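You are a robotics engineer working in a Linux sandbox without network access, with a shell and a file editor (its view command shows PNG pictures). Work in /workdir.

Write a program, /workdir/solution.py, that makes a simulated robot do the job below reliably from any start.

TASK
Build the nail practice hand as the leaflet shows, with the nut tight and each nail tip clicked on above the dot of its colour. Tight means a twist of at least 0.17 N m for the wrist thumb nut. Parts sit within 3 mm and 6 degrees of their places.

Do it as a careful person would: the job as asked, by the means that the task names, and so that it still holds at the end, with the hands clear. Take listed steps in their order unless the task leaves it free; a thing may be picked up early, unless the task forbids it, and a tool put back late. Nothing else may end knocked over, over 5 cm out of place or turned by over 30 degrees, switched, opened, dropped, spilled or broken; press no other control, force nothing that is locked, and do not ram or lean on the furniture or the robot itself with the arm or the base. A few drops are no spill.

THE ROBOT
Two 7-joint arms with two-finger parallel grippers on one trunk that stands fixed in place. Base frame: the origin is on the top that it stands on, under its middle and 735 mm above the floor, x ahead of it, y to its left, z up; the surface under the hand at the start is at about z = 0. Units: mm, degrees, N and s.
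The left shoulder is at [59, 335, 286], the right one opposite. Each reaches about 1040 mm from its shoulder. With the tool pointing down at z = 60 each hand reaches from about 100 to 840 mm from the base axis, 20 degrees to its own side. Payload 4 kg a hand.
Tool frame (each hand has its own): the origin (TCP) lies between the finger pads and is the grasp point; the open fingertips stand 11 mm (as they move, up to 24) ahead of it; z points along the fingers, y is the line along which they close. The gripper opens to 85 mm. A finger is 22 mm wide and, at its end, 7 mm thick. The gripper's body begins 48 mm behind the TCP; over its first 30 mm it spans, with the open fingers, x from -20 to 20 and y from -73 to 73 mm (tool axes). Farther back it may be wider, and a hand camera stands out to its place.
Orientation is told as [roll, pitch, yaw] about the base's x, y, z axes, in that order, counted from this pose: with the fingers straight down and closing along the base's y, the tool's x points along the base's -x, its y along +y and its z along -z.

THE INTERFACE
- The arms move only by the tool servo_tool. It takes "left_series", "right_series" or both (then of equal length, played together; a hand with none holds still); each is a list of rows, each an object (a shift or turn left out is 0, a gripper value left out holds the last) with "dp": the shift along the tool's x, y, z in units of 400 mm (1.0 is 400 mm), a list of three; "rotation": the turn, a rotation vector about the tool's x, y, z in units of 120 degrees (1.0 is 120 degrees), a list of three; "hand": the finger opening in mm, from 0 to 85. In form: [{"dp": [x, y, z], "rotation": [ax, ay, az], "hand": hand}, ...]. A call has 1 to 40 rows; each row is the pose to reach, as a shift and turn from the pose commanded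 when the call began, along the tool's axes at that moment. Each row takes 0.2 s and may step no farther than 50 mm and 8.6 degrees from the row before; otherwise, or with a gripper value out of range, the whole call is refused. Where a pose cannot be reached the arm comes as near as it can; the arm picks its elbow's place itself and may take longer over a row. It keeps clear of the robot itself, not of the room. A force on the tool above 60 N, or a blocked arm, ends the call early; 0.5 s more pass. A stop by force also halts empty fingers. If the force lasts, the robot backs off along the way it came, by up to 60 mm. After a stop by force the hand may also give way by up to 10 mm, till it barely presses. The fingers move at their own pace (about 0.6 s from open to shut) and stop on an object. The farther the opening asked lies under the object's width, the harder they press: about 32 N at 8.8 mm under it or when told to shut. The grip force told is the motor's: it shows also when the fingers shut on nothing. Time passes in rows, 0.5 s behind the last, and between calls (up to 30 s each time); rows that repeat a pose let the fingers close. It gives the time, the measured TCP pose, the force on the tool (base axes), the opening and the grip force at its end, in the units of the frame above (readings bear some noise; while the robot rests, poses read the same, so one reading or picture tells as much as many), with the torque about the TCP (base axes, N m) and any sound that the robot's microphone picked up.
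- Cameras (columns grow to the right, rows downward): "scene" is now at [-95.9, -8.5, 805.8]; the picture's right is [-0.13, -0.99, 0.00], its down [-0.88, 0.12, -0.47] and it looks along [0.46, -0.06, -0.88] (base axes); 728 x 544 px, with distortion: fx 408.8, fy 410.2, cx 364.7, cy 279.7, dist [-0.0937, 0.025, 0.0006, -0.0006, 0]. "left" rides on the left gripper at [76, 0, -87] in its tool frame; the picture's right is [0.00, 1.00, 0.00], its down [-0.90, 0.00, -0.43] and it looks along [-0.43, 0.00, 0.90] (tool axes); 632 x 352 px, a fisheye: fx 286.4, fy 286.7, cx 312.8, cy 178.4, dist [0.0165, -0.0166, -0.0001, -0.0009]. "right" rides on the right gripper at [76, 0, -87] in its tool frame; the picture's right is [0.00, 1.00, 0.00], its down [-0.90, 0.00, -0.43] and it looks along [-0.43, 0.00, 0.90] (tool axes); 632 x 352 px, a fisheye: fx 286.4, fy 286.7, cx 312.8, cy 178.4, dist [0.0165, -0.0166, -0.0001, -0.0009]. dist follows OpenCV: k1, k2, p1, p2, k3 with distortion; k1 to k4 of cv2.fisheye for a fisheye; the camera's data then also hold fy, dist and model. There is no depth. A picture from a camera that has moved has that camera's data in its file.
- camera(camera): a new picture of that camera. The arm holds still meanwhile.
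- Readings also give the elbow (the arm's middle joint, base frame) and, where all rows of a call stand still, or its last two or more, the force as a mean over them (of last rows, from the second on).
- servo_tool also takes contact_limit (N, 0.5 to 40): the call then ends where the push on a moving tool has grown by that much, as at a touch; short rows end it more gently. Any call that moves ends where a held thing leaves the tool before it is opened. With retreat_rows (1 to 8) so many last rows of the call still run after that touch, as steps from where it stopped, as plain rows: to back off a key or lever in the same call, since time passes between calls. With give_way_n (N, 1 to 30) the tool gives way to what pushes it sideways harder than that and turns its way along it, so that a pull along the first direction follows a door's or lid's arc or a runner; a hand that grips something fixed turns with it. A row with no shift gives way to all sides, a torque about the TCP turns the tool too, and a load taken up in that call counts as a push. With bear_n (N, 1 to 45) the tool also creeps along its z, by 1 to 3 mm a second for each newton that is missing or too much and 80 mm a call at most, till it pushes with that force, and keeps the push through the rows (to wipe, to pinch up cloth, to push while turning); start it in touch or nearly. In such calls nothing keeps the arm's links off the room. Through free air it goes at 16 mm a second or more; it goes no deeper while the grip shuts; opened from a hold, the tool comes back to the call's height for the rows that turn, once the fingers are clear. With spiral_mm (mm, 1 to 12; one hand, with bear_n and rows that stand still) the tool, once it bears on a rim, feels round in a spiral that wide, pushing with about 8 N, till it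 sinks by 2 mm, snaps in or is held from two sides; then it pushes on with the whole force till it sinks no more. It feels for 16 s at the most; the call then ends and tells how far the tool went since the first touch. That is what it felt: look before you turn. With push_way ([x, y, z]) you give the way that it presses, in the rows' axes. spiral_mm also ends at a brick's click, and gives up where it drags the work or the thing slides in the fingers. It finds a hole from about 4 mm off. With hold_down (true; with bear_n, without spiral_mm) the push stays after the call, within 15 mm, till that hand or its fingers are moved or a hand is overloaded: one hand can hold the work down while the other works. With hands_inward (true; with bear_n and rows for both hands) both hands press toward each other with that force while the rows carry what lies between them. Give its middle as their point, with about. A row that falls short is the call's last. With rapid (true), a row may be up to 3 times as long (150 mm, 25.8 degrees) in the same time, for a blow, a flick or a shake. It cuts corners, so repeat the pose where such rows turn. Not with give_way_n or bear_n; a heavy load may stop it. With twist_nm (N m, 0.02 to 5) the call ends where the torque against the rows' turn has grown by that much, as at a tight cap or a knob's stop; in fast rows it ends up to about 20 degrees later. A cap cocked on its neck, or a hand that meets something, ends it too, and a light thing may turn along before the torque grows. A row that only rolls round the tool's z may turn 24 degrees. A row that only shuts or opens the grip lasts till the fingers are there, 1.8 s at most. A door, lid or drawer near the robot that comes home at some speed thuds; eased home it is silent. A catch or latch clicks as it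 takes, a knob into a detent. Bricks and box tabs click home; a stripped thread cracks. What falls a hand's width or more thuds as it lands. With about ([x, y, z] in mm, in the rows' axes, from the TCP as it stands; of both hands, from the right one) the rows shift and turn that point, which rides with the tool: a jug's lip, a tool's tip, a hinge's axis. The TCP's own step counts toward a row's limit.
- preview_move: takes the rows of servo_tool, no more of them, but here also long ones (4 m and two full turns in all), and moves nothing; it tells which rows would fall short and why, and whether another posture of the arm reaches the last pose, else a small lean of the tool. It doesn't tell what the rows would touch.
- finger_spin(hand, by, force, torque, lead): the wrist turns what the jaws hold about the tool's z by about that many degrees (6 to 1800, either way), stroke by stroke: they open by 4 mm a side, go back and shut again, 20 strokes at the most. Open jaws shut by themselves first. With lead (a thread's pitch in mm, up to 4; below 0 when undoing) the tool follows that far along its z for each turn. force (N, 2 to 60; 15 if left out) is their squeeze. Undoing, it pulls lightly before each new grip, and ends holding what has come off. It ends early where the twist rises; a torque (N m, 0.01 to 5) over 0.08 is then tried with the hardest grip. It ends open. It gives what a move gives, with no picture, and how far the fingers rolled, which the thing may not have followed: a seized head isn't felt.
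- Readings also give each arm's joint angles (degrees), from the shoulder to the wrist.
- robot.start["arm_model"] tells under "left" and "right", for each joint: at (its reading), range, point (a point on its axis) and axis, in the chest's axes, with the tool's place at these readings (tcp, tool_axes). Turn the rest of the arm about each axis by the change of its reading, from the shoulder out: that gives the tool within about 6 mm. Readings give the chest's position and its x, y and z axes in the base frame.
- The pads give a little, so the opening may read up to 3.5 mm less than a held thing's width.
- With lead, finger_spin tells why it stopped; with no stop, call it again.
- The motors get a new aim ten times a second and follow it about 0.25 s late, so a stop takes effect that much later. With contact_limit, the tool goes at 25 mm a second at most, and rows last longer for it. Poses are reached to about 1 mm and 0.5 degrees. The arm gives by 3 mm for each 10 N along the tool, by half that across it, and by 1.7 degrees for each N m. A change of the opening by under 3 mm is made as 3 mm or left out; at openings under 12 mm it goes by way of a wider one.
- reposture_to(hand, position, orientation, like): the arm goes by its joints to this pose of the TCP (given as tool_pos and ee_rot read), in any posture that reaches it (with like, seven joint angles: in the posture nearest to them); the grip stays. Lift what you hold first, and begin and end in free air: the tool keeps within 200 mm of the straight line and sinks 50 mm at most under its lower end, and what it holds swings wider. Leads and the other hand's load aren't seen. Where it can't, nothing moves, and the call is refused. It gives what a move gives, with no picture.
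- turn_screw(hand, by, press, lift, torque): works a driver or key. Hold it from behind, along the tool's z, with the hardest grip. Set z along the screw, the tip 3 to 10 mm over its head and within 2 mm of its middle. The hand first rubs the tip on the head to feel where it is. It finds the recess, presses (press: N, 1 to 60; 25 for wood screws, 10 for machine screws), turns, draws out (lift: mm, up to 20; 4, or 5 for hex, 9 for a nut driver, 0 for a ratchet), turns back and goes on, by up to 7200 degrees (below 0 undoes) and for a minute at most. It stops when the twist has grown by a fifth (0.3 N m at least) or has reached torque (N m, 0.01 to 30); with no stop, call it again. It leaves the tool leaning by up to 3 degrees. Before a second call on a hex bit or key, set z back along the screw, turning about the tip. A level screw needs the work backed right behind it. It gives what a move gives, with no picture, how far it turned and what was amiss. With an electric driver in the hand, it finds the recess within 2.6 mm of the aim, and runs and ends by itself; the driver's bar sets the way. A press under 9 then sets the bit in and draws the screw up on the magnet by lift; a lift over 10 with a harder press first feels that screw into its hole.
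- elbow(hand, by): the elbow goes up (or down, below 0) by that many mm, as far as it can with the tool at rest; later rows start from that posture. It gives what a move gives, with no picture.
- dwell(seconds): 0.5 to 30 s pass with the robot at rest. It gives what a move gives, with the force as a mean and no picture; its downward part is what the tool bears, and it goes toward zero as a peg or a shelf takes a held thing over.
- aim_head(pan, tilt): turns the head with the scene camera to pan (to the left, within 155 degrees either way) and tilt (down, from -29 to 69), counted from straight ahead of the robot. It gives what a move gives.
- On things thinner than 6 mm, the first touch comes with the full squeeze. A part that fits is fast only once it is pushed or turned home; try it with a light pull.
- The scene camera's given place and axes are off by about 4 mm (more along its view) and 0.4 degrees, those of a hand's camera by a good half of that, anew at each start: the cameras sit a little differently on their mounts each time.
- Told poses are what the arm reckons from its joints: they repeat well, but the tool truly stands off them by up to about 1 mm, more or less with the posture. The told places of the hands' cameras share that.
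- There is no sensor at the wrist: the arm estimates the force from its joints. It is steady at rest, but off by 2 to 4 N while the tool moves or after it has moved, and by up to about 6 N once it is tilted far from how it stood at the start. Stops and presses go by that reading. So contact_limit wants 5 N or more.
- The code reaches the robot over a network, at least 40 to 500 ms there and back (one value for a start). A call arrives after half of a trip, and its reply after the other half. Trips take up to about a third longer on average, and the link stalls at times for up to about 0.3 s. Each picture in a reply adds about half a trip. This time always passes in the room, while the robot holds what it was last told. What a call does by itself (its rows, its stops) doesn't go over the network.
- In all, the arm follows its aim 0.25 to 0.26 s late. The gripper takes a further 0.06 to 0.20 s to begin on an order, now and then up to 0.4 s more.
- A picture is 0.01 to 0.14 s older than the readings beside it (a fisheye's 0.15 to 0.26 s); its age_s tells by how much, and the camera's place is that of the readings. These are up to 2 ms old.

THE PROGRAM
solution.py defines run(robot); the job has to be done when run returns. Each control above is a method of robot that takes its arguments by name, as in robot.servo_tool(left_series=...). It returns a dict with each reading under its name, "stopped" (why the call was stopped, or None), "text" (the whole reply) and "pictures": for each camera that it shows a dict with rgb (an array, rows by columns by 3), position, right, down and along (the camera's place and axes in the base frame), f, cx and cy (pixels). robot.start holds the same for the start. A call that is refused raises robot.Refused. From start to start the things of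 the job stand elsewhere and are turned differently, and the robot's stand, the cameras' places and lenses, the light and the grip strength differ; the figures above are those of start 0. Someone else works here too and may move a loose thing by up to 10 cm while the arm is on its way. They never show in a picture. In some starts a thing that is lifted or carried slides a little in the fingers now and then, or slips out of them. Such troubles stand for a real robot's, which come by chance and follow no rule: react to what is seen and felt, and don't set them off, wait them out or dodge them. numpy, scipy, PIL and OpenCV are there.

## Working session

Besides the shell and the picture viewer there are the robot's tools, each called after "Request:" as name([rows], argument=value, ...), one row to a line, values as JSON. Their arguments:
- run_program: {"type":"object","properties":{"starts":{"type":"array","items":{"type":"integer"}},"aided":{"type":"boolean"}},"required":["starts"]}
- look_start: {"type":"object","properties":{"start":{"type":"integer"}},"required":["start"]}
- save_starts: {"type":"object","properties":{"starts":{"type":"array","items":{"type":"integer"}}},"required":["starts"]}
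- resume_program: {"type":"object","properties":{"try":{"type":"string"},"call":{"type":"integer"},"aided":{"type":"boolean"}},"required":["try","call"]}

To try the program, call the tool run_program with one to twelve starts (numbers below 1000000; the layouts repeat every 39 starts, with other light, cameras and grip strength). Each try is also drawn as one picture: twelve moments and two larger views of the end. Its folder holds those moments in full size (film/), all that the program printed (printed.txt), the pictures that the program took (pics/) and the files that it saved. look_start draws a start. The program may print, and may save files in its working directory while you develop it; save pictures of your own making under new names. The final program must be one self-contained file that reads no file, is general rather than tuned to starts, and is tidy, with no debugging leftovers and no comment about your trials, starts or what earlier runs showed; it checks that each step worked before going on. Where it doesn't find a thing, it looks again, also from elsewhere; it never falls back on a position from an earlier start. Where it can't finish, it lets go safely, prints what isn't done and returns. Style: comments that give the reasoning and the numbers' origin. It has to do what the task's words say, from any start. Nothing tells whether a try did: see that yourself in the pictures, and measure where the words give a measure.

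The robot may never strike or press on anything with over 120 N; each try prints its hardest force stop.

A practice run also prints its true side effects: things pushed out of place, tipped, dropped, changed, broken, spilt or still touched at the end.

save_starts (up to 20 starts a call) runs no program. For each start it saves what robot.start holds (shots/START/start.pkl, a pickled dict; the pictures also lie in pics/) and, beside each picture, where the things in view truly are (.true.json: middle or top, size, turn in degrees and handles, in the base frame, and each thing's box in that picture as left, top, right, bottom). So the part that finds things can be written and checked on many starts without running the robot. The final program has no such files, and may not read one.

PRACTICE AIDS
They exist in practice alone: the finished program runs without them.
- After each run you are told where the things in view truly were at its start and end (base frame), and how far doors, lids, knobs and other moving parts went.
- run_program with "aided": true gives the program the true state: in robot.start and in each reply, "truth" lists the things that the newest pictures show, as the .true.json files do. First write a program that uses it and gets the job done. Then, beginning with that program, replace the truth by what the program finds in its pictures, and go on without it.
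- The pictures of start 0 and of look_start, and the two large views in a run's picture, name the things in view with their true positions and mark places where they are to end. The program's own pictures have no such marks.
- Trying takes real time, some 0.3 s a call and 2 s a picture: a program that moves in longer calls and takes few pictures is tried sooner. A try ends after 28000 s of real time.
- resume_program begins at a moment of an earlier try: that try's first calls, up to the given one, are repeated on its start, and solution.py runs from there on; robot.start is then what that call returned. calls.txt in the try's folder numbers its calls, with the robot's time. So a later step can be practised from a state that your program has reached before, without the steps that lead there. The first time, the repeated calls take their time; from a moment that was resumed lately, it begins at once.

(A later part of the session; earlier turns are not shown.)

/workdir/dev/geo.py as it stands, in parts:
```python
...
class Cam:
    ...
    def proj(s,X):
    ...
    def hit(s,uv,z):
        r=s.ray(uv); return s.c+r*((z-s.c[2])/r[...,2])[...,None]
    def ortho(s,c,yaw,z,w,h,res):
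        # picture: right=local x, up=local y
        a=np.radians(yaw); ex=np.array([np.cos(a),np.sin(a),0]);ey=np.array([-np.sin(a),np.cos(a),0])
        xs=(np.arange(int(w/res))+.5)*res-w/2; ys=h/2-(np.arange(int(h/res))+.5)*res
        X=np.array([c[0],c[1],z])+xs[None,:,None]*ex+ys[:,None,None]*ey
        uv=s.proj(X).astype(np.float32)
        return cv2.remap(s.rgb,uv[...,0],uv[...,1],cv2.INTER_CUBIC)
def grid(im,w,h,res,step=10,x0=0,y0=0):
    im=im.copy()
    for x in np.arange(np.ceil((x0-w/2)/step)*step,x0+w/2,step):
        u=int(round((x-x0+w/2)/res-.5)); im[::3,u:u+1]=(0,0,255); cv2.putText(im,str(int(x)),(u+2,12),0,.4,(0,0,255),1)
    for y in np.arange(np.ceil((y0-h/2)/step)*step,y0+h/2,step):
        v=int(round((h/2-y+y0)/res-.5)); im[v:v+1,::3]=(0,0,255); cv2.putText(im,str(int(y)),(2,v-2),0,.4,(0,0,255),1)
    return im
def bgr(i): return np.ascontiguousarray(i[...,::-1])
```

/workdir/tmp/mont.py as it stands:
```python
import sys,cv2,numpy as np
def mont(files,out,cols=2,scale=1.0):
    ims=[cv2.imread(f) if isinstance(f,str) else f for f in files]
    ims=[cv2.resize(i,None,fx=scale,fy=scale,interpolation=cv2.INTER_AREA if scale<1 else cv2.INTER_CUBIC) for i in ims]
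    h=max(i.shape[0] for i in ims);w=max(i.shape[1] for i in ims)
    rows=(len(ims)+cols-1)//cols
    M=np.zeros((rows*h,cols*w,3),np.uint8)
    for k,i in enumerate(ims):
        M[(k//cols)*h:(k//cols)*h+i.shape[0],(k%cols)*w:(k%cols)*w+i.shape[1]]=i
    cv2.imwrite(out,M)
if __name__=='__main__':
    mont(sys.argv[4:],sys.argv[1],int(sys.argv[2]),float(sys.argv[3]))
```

View /workdir/tmp/m1.png

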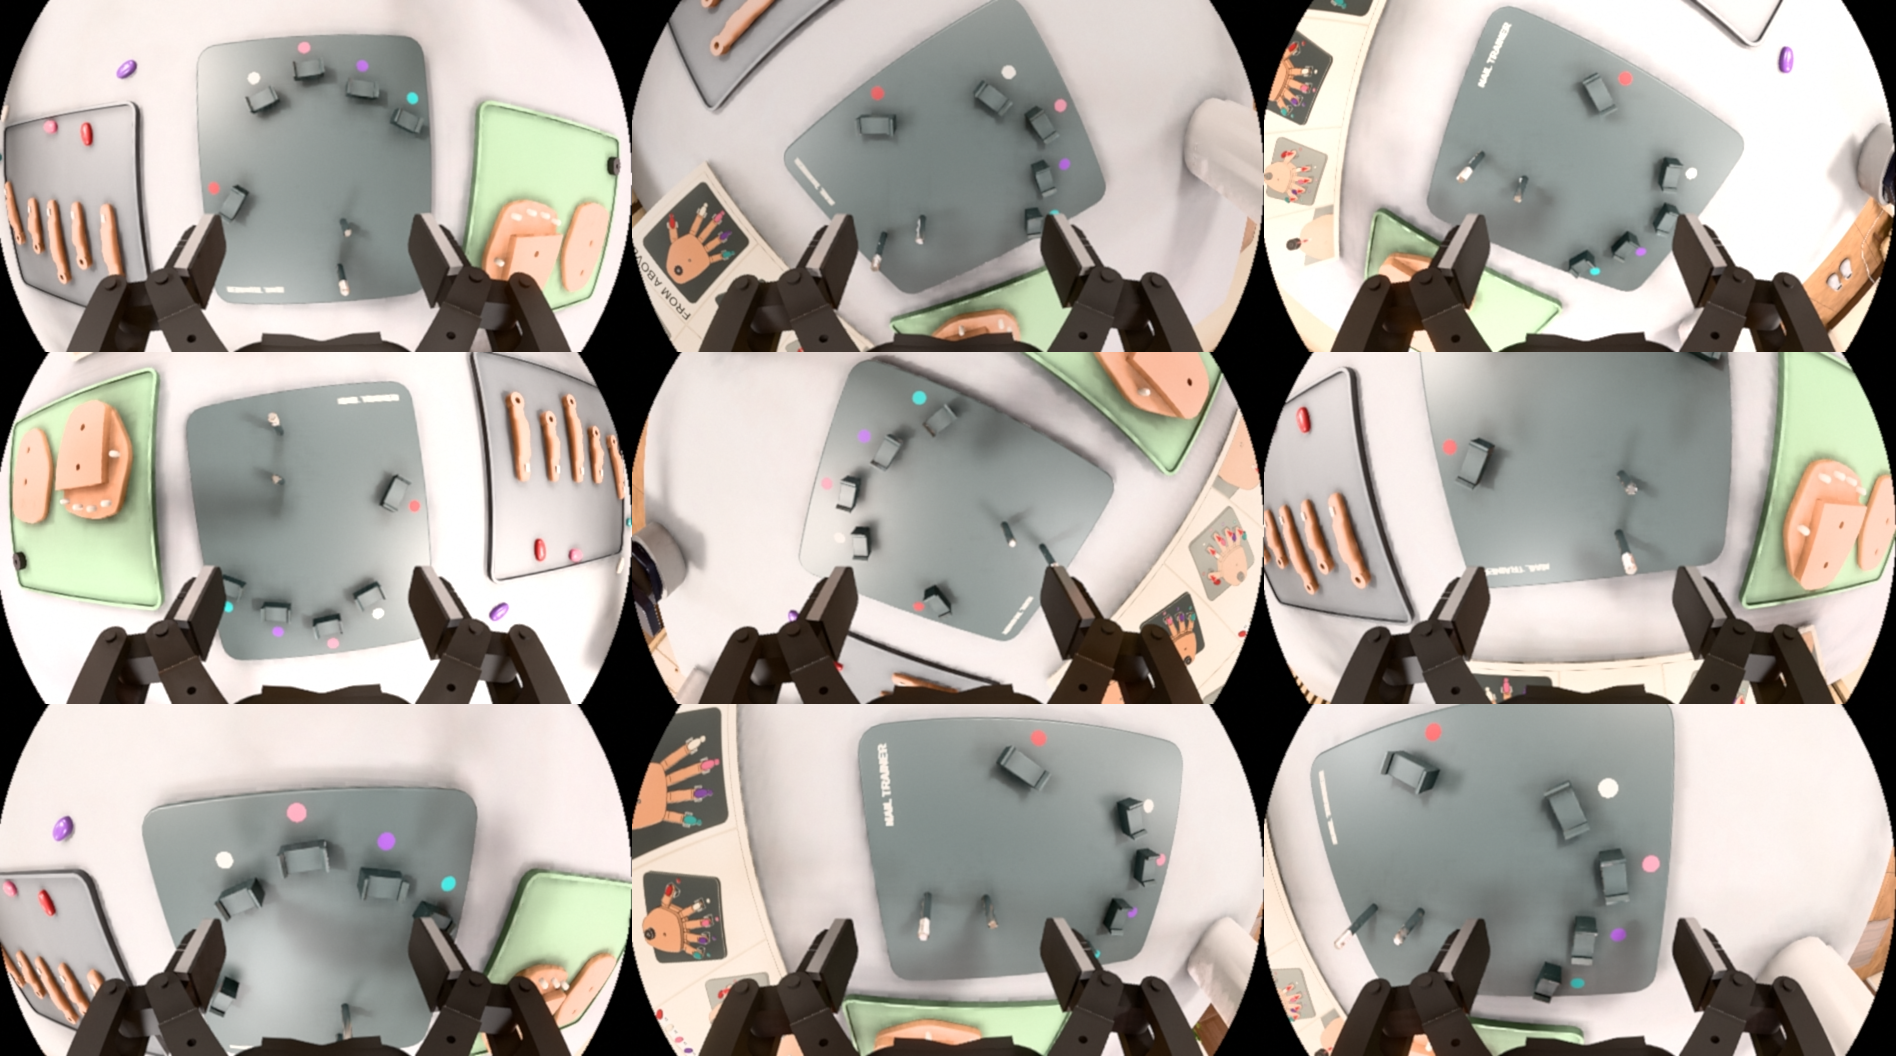

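```bash
cd /workdir; cat > dev/ba.py <<'E'
import sys;sys.path.insert(0,'dev')
from geo import *
from scipy.optimize import least_squares
np.set_printoptions(precision=2,suppress=True,linewidth=160)
L=pickle.load(open('runs/005_start1/log.pkl','rb'))
c0=Cam(L[0][6])
D0=c0.hit([[214,188],[254,78],[304,47],[362,66],[412,98]],8)
def dot(c,X):
    res=.25;im=c.ortho(X,0,8,24,24,res).astype(np.float32)
    # colour distance from rim
    n=im.shape[0];yy,xx=np.mgrid[:n,:n]; 
    ctr=np.array([n/2-.5,n/2-.5])
    for it in range(4):
        r=np.hypot(xx-ctr[0],yy-ctr[1])*res
        bg=np.median(im[(r>6.5)&(r<8)],0); fg=np.median(im[r<2.5],0)
        W=np.array([.3,.59,.11])
        d=fg-bg
        a=((im-bg)@d)/(d@d)
        m=(a>.5)&(r<8)
        if m.sum()<50: return None
        ctr=np.array([xx[m].mean(),yy[m].mean()])
    area=m.sum()*res*res
    cov=np.cov(xx[m],yy[m]); ev=np.sqrt(np.linalg.eigvalsh(cov))*2*res
    P=np.array([X[0]+(ctr[0]+.5)*res-12,X[1]+12-(ctr[1]+.5)*res,8])
    return c.proj(P),ev,P
obs=[]
for i in range(9):
    c=Cam(L[i][6])
    for j in range(5):
        uv=c.proj(D0[j])
        if not(10<uv[0]<620 and 10<uv[1]<340): continue
        r=dot(c,D0[j])
        if r is None: continue
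        ok=r[1][0]>.9*r[1][1] and 3.5<r[1][0]<5.5
        print(i,j,r[0],r[1],r[2]-D0[j],ok)
        if ok: obs.append((i,j,r[0]))
for ncal in (6,7,10):
    def f(x):
        cal=x[:ncal];D=np.c_[x[ncal:ncal+10].reshape(5,2),np.full(5,x[-1])]
        cams={i:Cam(L[i][6],cal) for i in range(9)}
        return np.concatenate([cams[i].proj(D[j])-uv for i,j,uv in obs]+[[cal[2]*.05]])
    r=least_squares(f,np.r_[np.zeros(ncal),D0[:,:2].ravel(),8])
    print(r.x,np.sqrt(np.mean(r.fun**2)))
    if ncal==6:
        for o,e in zip(obs,r.fun[:-1].reshape(-1,2)): print(o[:2],e,end='; ')
        print(); np.save('tmp/calL.npy',r.x)
E
python3 dev/ba.py
```

```text
0 0 [213.41 187.65] [4.95 5.01] [-0.29 -0.53  0.  ] True
0 1 [253.31  77.52] [5.18 5.28] [-0.44 -0.6   0.  ] True
0 2 [303.62  47.  ] [5.05 5.16] [-0.   -0.31  0.  ] True
0 3 [361.95  65.16] [4.8  4.82] [-0.74 -0.03  0.  ] True
0 4 [412.1   97.63] [4.87 4.93] [-0.33  0.1   0.  ] True
1 0 [244.98  92.67] [4.89 4.98] [-0.13 -1.01  0.  ] True
1 1 [376.29  71.59] [4.99 5.2 ] [ 0.14 -1.14  0.  ] True
1 2 [428.14 105.01] [4.98 5.03] [ 0.65 -0.92  0.  ] True
1 3 [432.27 163.71] [4.79 4.92] [-0.09 -1.06  0.  ] True
1 4 [427.18 216.7 ] [4.32 8.39] [-3.72  4.23  0.  ] False
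2 0 [361.    78.02] [5.15 5.15] [ 0.16 -2.6   0.  ] True
2 1 [427.12 173.  ] [5.37 5.45] [ 0.23 -2.73  0.  ] True
2 2 [417.79 224.34] [6.22 8.39] [-0.21  1.07  0.  ] False
2 3 [376.53 251.4 ] [4.75 4.84] [ 0.18 -2.47  0.  ] True
2 4 [330.61 270.93] [4.74 4.77] [ 0.51 -2.42  0.  ] True
3 0 [414.   153.49] [4.86 4.96] [ 4.91 -3.23  0.  ] True
3 1 [377.88 261.06] [5.18 5.44] [ 4.69 -3.47  0.  ] True
3 2 [322.23 295.96] [6.38 7.08] [0.73 6.37 0.  ] False
3 3 [277.55 279.43] [4.82 4.93] [ 4.27 -3.09  0.  ] True
3 4 [228.33 254.97] [3.67 5.16] [ 4.16 -4.04  0.  ] False
4 0 [286.15 254.05] [4.85 5.14] [ 4.32 -0.68  0.  ] True
4 1 [206.71 185.36] [4.95 5.33] [ 4.12 -1.04  0.  ] True
4 2 [194.47 131.12] [4.95 5.1 ] [ 5.1  -0.64  0.  ] True
4 3 [231.63  83.74] [4.85 4.97] [ 4.11 -0.78  0.  ] True
4 4 [286.83  45.3 ] [4.87 4.93] [ 4.49 -0.6   0.  ] True
5 0 [185.2   94.67] [4.96 5.  ] [ 2.04 -0.26  0.  ] True
6 0 [206.55 274.91] [5.75 7.3 ] [5.71 5.05 0.  ] False
6 1 [223.98 155.66] [5.11 5.16] [ 3.47 -0.47  0.  ] True
6 2 [296.22 108.05] [5.01 5.09] [ 3.77 -0.1   0.  ] True
6 3 [386.02 136.82] [4.88 4.97] [3.03 0.28 0.  ] True
6 4 [448.09 179.27] [4.83 4.95] [3.3  0.37 0.  ] True
7 0 [406.2   33.61] [4.87 4.98] [ 0.02 -1.87  0.  ] True
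7 1 [516.22 101.43] [4.99 5.19] [ 0.16 -2.02  0.  ] True
7 2 [528.94 155.64] [4.55 5.13] [ 0.37 -1.68  0.  ] False
7 3 [500.46 208.56] [4.05 5.06] [-0.35 -1.27  0.  ] False
7 4 [460.08 252.93] [3.54 9.34] [2.3  0.77 0.  ] False
8 0 [168.69  27.64] [4.92 4.96] [ 1.69 -2.27  0.  ] True
8 1 [343.88  83.69] [5.08 5.12] [ 1.26 -2.19  0.  ] True
8 2 [386.65 159.49] [5.01 5.11] [ 1.67 -2.02  0.  ] True
8 3 [353.42 230.21] [4.72 4.98] [ 1.47 -1.97  0.  ] True
8 4 [313.19 278.71] [4.65 4.89] [ 1.46 -1.67  0.  ] True
[ -1.63   3.21  -5.03  -0.05  -0.06  -0.06 346.09 137.84 255.74 171.84 230.23 212.51 245.14 260.14 270.4  302.49  16.06] 0.42303145608165293
(0, 0) [ 0.49 -0.01]; (0, 1) [0.49 0.04]; (0, 2) [0.33 0.12]; (0, 3) [0.3  0.17]; (0, 4) [0.29 0.17]; (1, 0) [-0.91  0.8 ]; (1, 1) [-0.78  0.57]; (1, 2) [-0.8   0.37]; (1, 3) [-0.65  0.67]; (2, 0) [-0.52 -0.59]; (2, 1) [-0.28 -0.45]; (2, 3) [-0.18 -0.35]; (2, 4) [-0.2  -0.39]; (3, 0) [0.89 0.08]; (3, 1) [ 0.65 -0.12]; (3, 3) [ 0.67 -0.38]; (4, 0) [-0.42 -0.09]; (4, 1) [-0.04 -0.11]; (4, 2) [-0.6   0.11]; (4, 3) [-0.34 -0.04]; (4, 4) [-0.57  0.12]; (5, 0) [ 0.33 -0.76]; (6, 1) [ 0.02 -0.58]; (6, 2) [-0.21 -0.31]; (6, 3) [-0.17 -0.17]; (6, 4) [0.06 0.15]; (7, 0) [ 0.42 -0.21]; (7, 1) [0.68 0.02]; (8, 0) [0.24 0.2 ]; (8, 1) [0.08 0.08]; (8, 2) [0.02 0.19]; (8, 3) [0.71 0.5 ]; (8, 4) [0.05 0.22]; 
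[ -1.71   3.18  -5.69  -0.05  -0.04  -0.06   0.   346.12 137.85 255.77 171.83 230.24 212.49 245.16 260.13 270.41 302.47  15.95] 0.42053558379923145
[ -1.83   3.01  -5.27   0.1   -0.64  -0.14   0.    -3.07  -0.92  -0.01 346.19 137.92 255.88 171.84 230.36 212.44 245.23 259.98 270.36 302.3   15.78] 0.4131545198819281
```

```bash
cd /workdir; python3 -c "
import sys;sys.path.insert(0,'dev')
from geo import *
L=pickle.load(open('runs/005_start1/log.pkl','rb'))
mont([bgr(l[6]['rgb']) for l in L[9:18]],'tmp/m1.png',3,1)
mont([bgr(l[6]['rgb']) for l in L[18:27]],'tmp/m2.png',3,1)
"
```

```text
(no output)
```

View /workdir/tmp/m1.png

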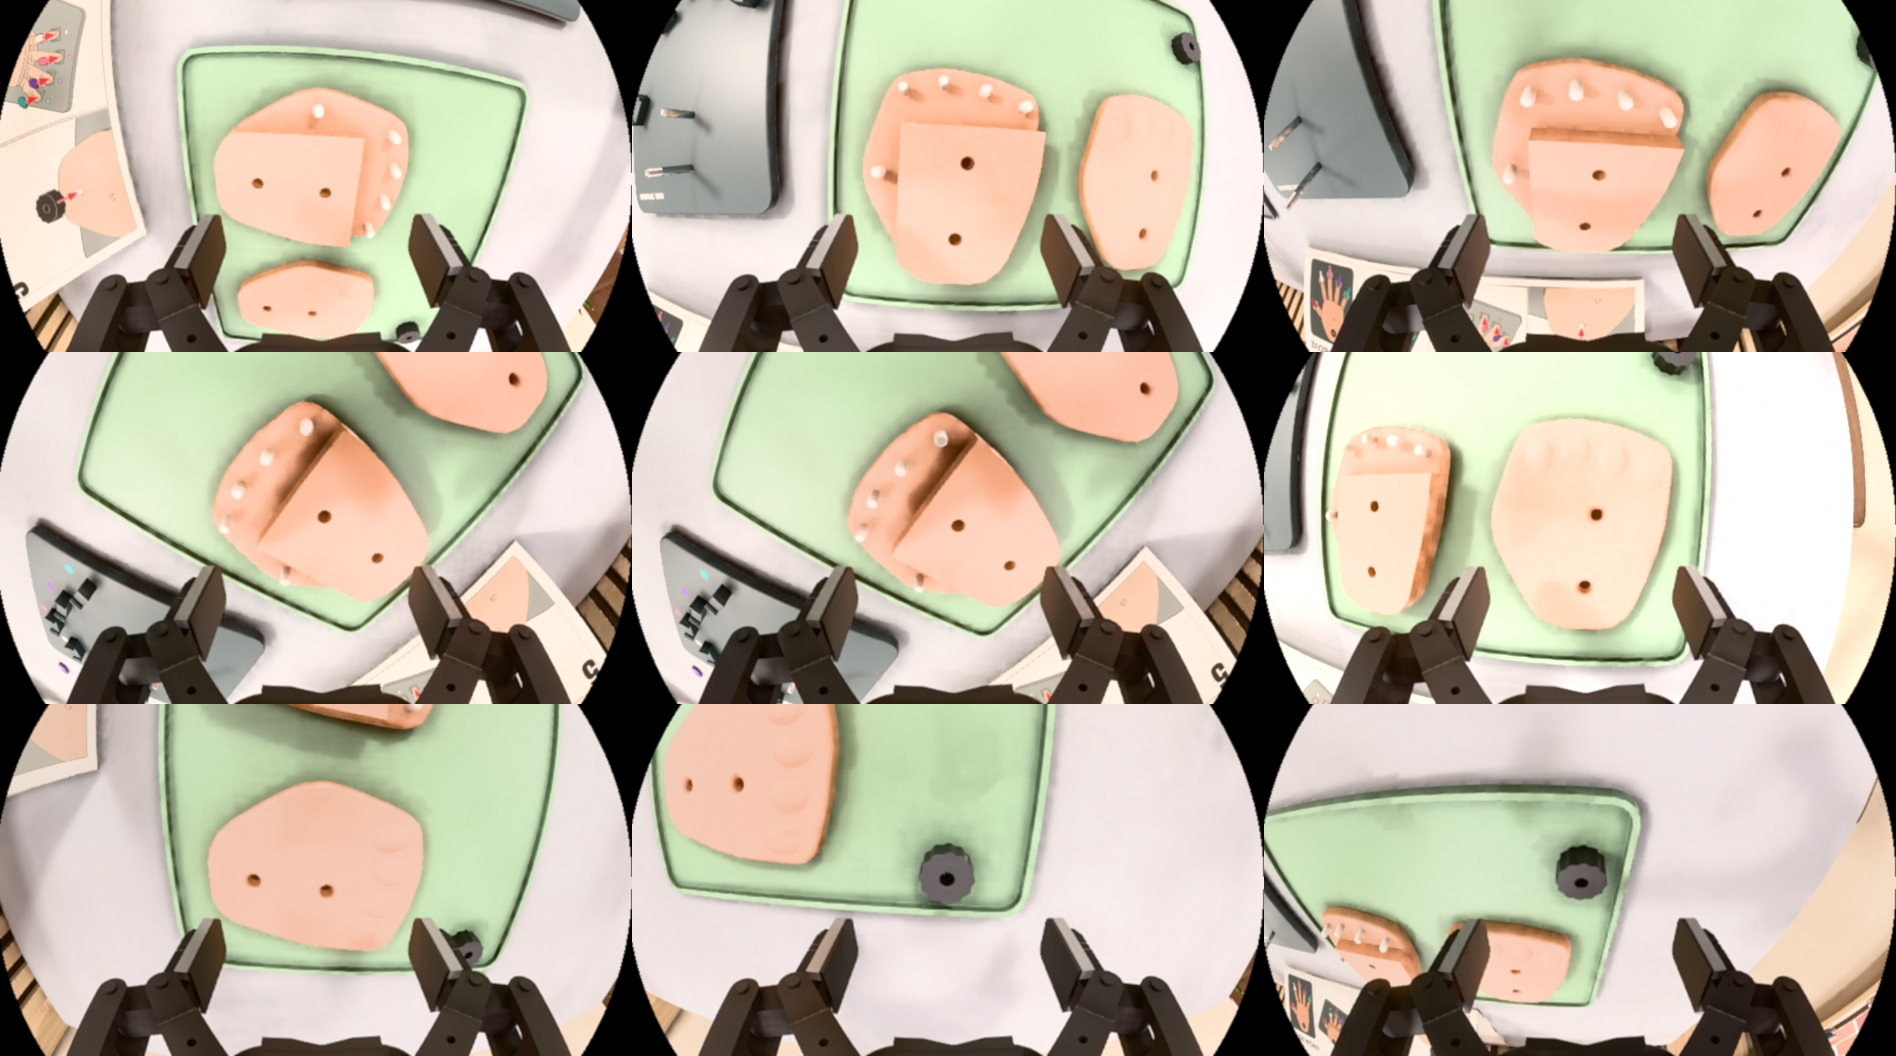

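View /workdir/tmp/m2.png

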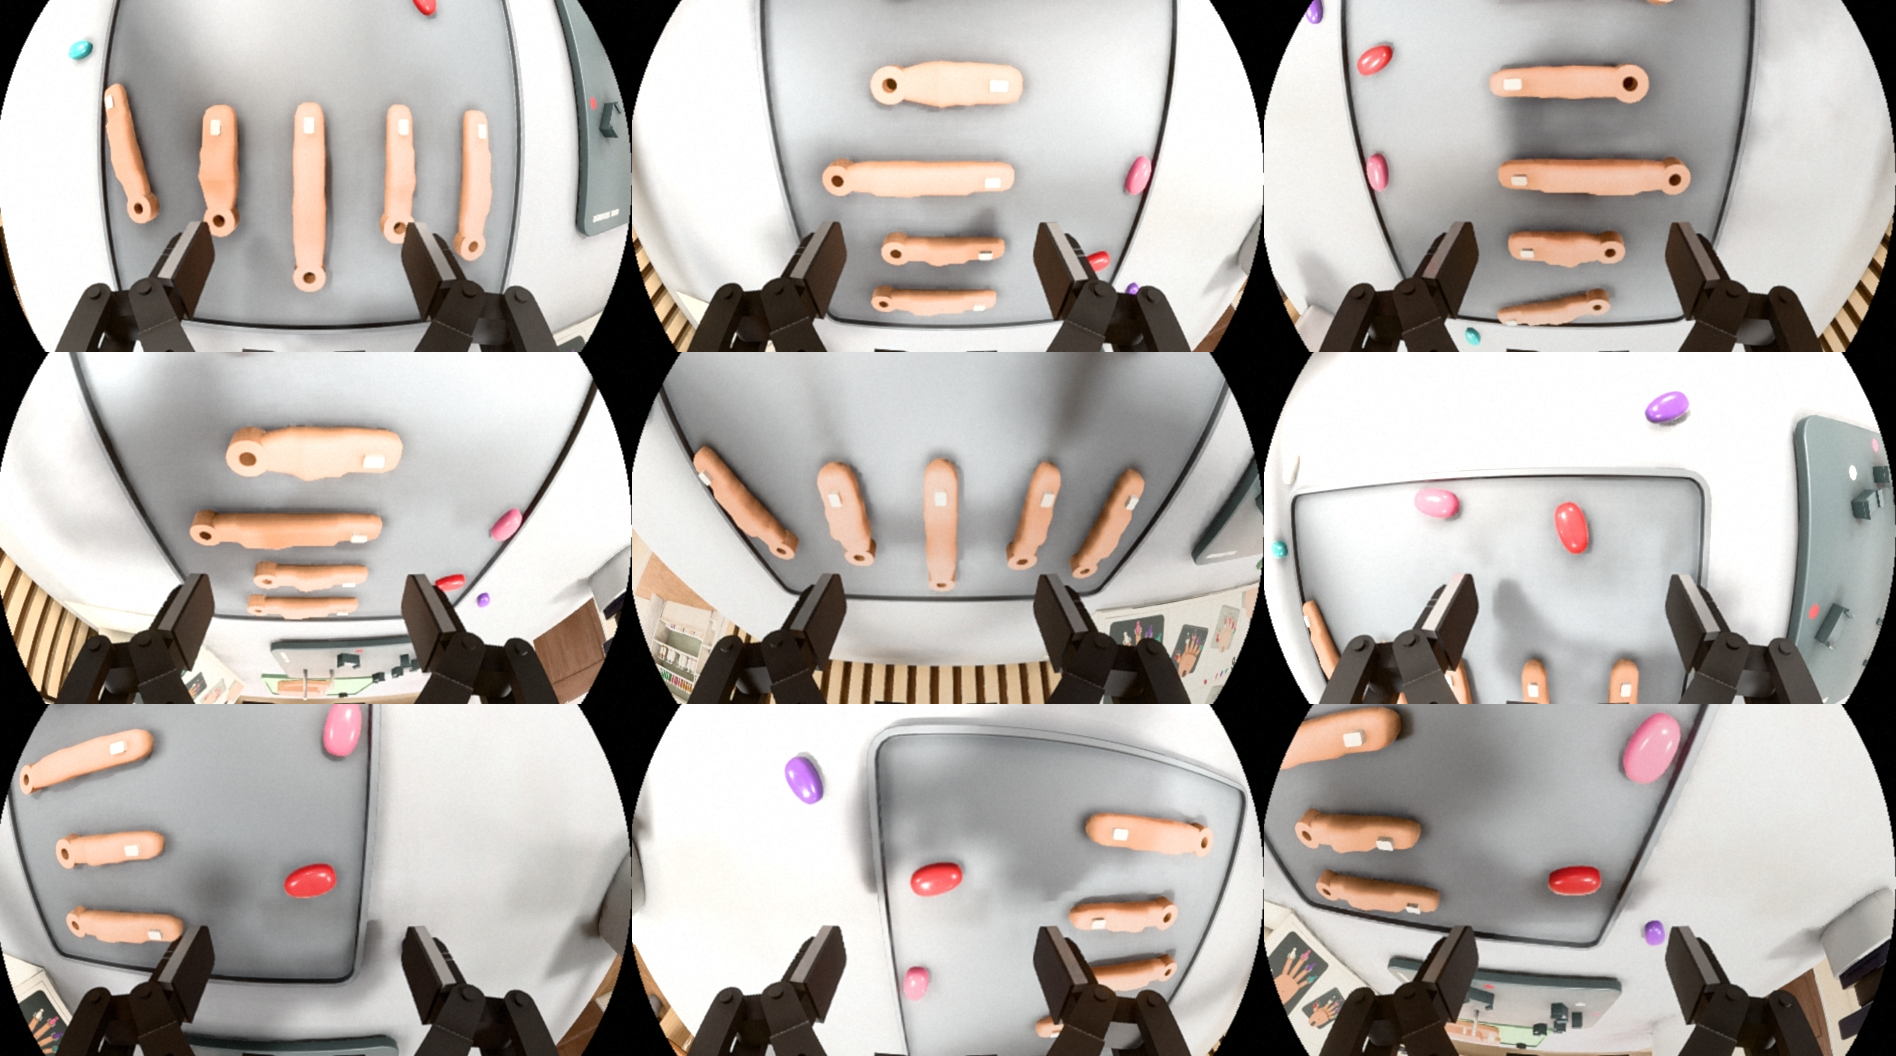

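```bash
cd /workdir; cat > dev/ba2.py <<'E'
exec(open('dev/ba.py').read().split('for ncal')[0].replace('        print(i,j,r[0]','        0 and print(i,j,r[0]'))
def hole(c,X,z,R=3.5):
    res=.2;im=c.ortho(X,0,z,20,20,res).astype(np.float32)[...,1]
    n=im.shape[0];yy,xx=np.mgrid[:n,:n]
    g=cv2.GaussianBlur(im,(0,0),8); k=np.argmin(np.where(np.hypot(xx-n/2,yy-n/2)*res<6,g,999)); ctr=np.array([k%n,k//n],float)
    for it in range(4):
        r=np.hypot(xx-ctr[0],yy-ctr[1])*res
        bg=np.median(im[(r>5)&(r<7)]); fg=np.percentile(im[r<2.5],85)
        m=(im<(bg+fg)/2)&(r<5.5)
        ctr=np.array([xx[m].mean(),yy[m].mean()])
    ev=np.sqrt(np.linalg.eigvalsh(np.cov(xx[m],yy[m])))*2*res
    P=np.array([X[0]+(ctr[0]+.5)*res-10,X[1]+10-(ctr[1]+.5)*res,z])
    return c.proj(P),ev,P
H=[(Cam(L[10][6]).hit([335,162],28),[9,10,11,12,13]),(Cam(L[10][6]).hit([323,239],28),[9,10,11,12,13]),
   (Cam(L[14][6]).hit([332,162],16),[14,15,16,11]),(Cam(L[14][6]).hit([320,235],16),[14,15,16,11]),(Cam(L[16][6]).hit([314,175],18),[16,17])]
for j,(X,v) in enumerate(H):
    for i in v:
        r=hole(Cam(L[i][6]),X,X[2]); print(i,j,r[1],r[2]); obs.append((i,5+j,r[0]))
Z=np.array([h[0][2] for h in H])
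X0=np.r_[D0[:,:2].ravel(),np.array([h[0][:2] for h in H]).ravel()]
def f(x):
    cal=x[:6];D=np.c_[x[6:26].reshape(10,2),np.r_[np.full(5,x[26]),Z]]
    off=x[27:].reshape(18,6)
    cams={}
    for i in range(18):
        c=Cam(L[i][6],cal); c.c=c.c+off[i,:3]; c.R=Rot.from_rotvec(off[i,3:],degrees=True).as_matrix()@c.R; cams[i]=c
    return np.concatenate([(cams[i].proj(D[j])-uv)/.12 for i,j,uv in obs]+[(off/np.array([.4,.4,.4,.06,.06,.06])).ravel()])
r=least_squares(f,np.r_[np.zeros(6),X0,8,np.zeros(18*6)])
sd=np.sqrt(np.diag(np.linalg.inv(r.jac.T@r.jac)))
print(r.x[:6],sd[:6],r.x[26],sd[26],np.sqrt(np.mean(r.fun**2)));print(r.x[6:26].reshape(10,2)); print(r.x[27:].reshape(18,6))
np.save('tmp/calL.npy',r.x)
E
python3 dev/ba2.py
```

```text
9 0 [3.32 3.37] [410.85 444.66  28.  ]
10 0 [3.32 3.35] [409.46 449.51  28.  ]
11 0 [3.25 3.32] [408.84 449.02  28.  ]
12 0 [3.19 3.37] [412.2  451.41  28.  ]
13 0 [3.19 3.3 ] [411.81 451.7   28.  ]
9 1 [3.29 3.34] [449.5  438.72  28.  ]
10 1 [3.17 3.28] [448.23 443.52  28.  ]
11 1 [3.06 3.31] [446.89 443.21  28.  ]
12 1 [3.13 3.31] [450.6  445.53  28.  ]
13 1 [3.1  3.29] [450.25 445.64  28.  ]
14 2 [3.1  3.21] [416.29 578.93  16.  ]
15 2 [3.66 3.71] [417.4  573.63  16.  ]
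16 2 [3.34 3.71] [411.85 576.32  16.  ]
11 2 [3.58 3.65] [415.4  573.29  16.  ]
14 3 [3.5  3.81] [455.09 572.83  16.  ]
15 3 [3.65 3.74] [455.6  567.67  16.  ]
16 3 [3.39 3.52] [449.89 570.62  16.  ]
11 3 [3.34 3.91] [453.72 567.26  16.  ]
16 4 [3.05 3.16] [315.91 623.47  18.  ]
17 4 [3.02 3.16] [314.83 628.08  18.  ]
[-2.04  2.65 -4.25 -0.09  0.07 -0.05] [0.22 0.23 0.32 0.06 0.06 0.08] 14.997310511024294 0.4856065768252874 0.5992410879988167
[[346.13 137.84]
 [255.65 171.81]
 [230.06 212.61]
 [245.02 260.2 ]
 [270.17 302.66]
 [412.31 447.94]
 [452.31 441.82]
 [418.7  577.29]
 [458.58 571.18]
 [318.28 626.59]]
[[ 0.24  0.22 -0.16  0.01 -0.02  0.01]
 [ 0.61  0.08  0.25 -0.   -0.06  0.01]
 [ 0.44 -0.04 -0.09  0.   -0.04  0.03]
 [-0.23 -0.35 -0.22 -0.05  0.   -0.06]
 [-0.35 -0.1   0.    0.    0.04  0.01]
 [-0.29  0.19 -0.11  0.02  0.02 -0.01]
 [-0.22 -0.03 -0.06  0.05  0.01 -0.06]
 [-0.06  0.    0.25  0.    0.02  0.  ]
 [-0.13  0.04  0.15  0.04  0.03  0.03]
 [-0.09 -0.17 -0.06 -0.01  0.01  0.  ]
 [ 0.19 -0.02 -0.06 -0.   -0.01  0.  ]
 [-0.    0.3  -0.16 -0.01 -0.   -0.02]
 [-0.04 -0.12 -0.08 -0.    0.01 -0.01]
 [ 0.16 -0.22 -0.07 -0.01  0.01  0.03]
 [-0.18 -0.01 -0.28 -0.    0.01  0.03]
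 [-0.16  0.05  0.44  0.01  0.    0.02]
 [ 0.4  -0.06  0.26 -0.01 -0.04 -0.05]
 [-0.27  0.24 -0.27  0.01  0.02  0.01]]
```

```bash
cd /workdir; cat > dev/v1.py <<'E'
import sys;sys.path.insert(0,'dev')
from geo import *
np.set_printoptions(precision=2,suppress=True,linewidth=160)
L=pickle.load(open('runs/005_start1/log.pkl','rb'))
x=np.load('tmp/calL.npy'); off=x[27:].reshape(18,6)
def cam(i):
    c=Cam(L[i][6],x[:6]); c.c=c.c+off[i,:3]; c.R=Rot.from_rotvec(off[i,3:],degrees=True).as_matrix()@c.R; return c
D=x[6:26].reshape(10,2)
def enh(im,lo=1,hi=99.5):
    a,b=np.percentile(im,[lo,hi]); return np.clip((im-a)/(b-a)*255,0,255).astype(np.uint8)
E
python3 -c "
exec(open('dev/v1.py').read())
ims=[]
for i,c,z in ((10,(419,439),28),(10,(419,439),18),(14,(425,569),16),(15,(425,569),16)):
    ims.append(grid(bgr(cam(i).ortho(c,-93,z,130,130,.16)),130,130,.16))
mont(ims,'tmp/m1.png',2,1)
"
```

```text
(no output)
```

View /workdir/tmp/m1.png

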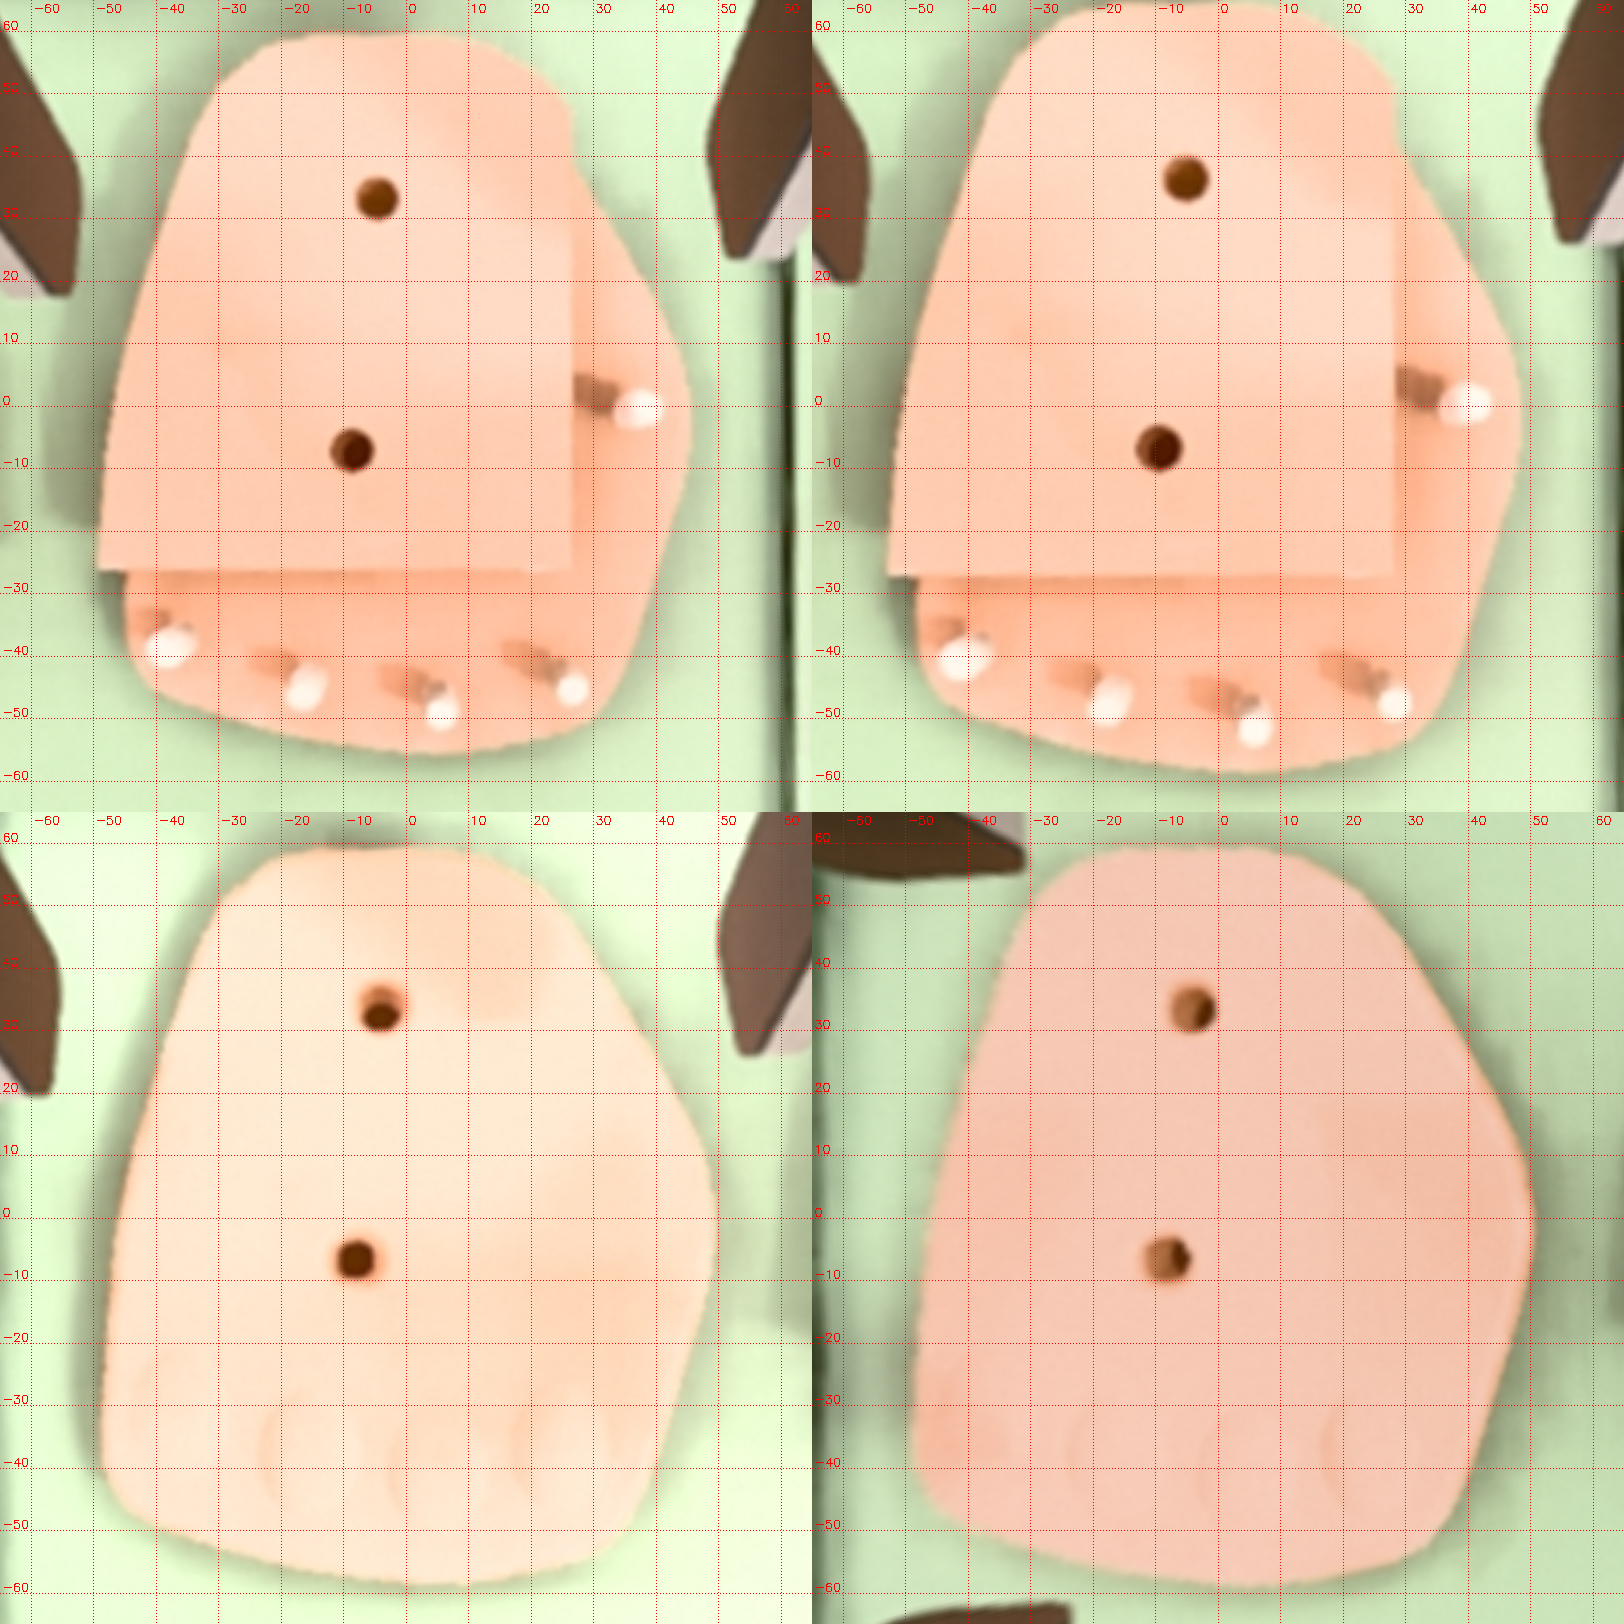

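```bash
cd /workdir; python3 -c "
exec(open('dev/v1.py').read())
ims=[]
for i in (0,1):
    im=cam(i).ortho((335,223),-87,15,220,250,.25); im=np.clip((im.astype(float)-40)*1.6,0,255).astype(np.uint8)
    ims.append(grid(bgr(im),220,250,.25,20))
mont(ims,'tmp/m1.png',2,1)
a=np.radians(-87);Rl=np.array([[np.cos(a),np.sin(a)],[-np.sin(a),np.cos(a)]])
print((D[:5]-[335,223])@Rl.T)
# right camera: calibrate on the rings of the long finger
from scipy.optimize import least_squares
T=dict(red=(294,-15,106),pink=(281,-85,-10),purple=(232,34,27))
ims=[]
for n,z in (('red',8),('pink',8),('purple',4)):
  for i in (23,24,25,26):
    c=Cam(L[i][6]); ims.append(grid(bgr(c.ortho(T[n][:2],T[n][2],z,44,44,.12)),44,44,.12))
mont(ims,'tmp/m2.png',4,1)
"
```

```text
[[  85.62    6.66]
 [  46.97  -81.92]
 [   4.88 -105.34]
 [ -41.86  -87.91]
 [ -82.95  -60.57]]
```

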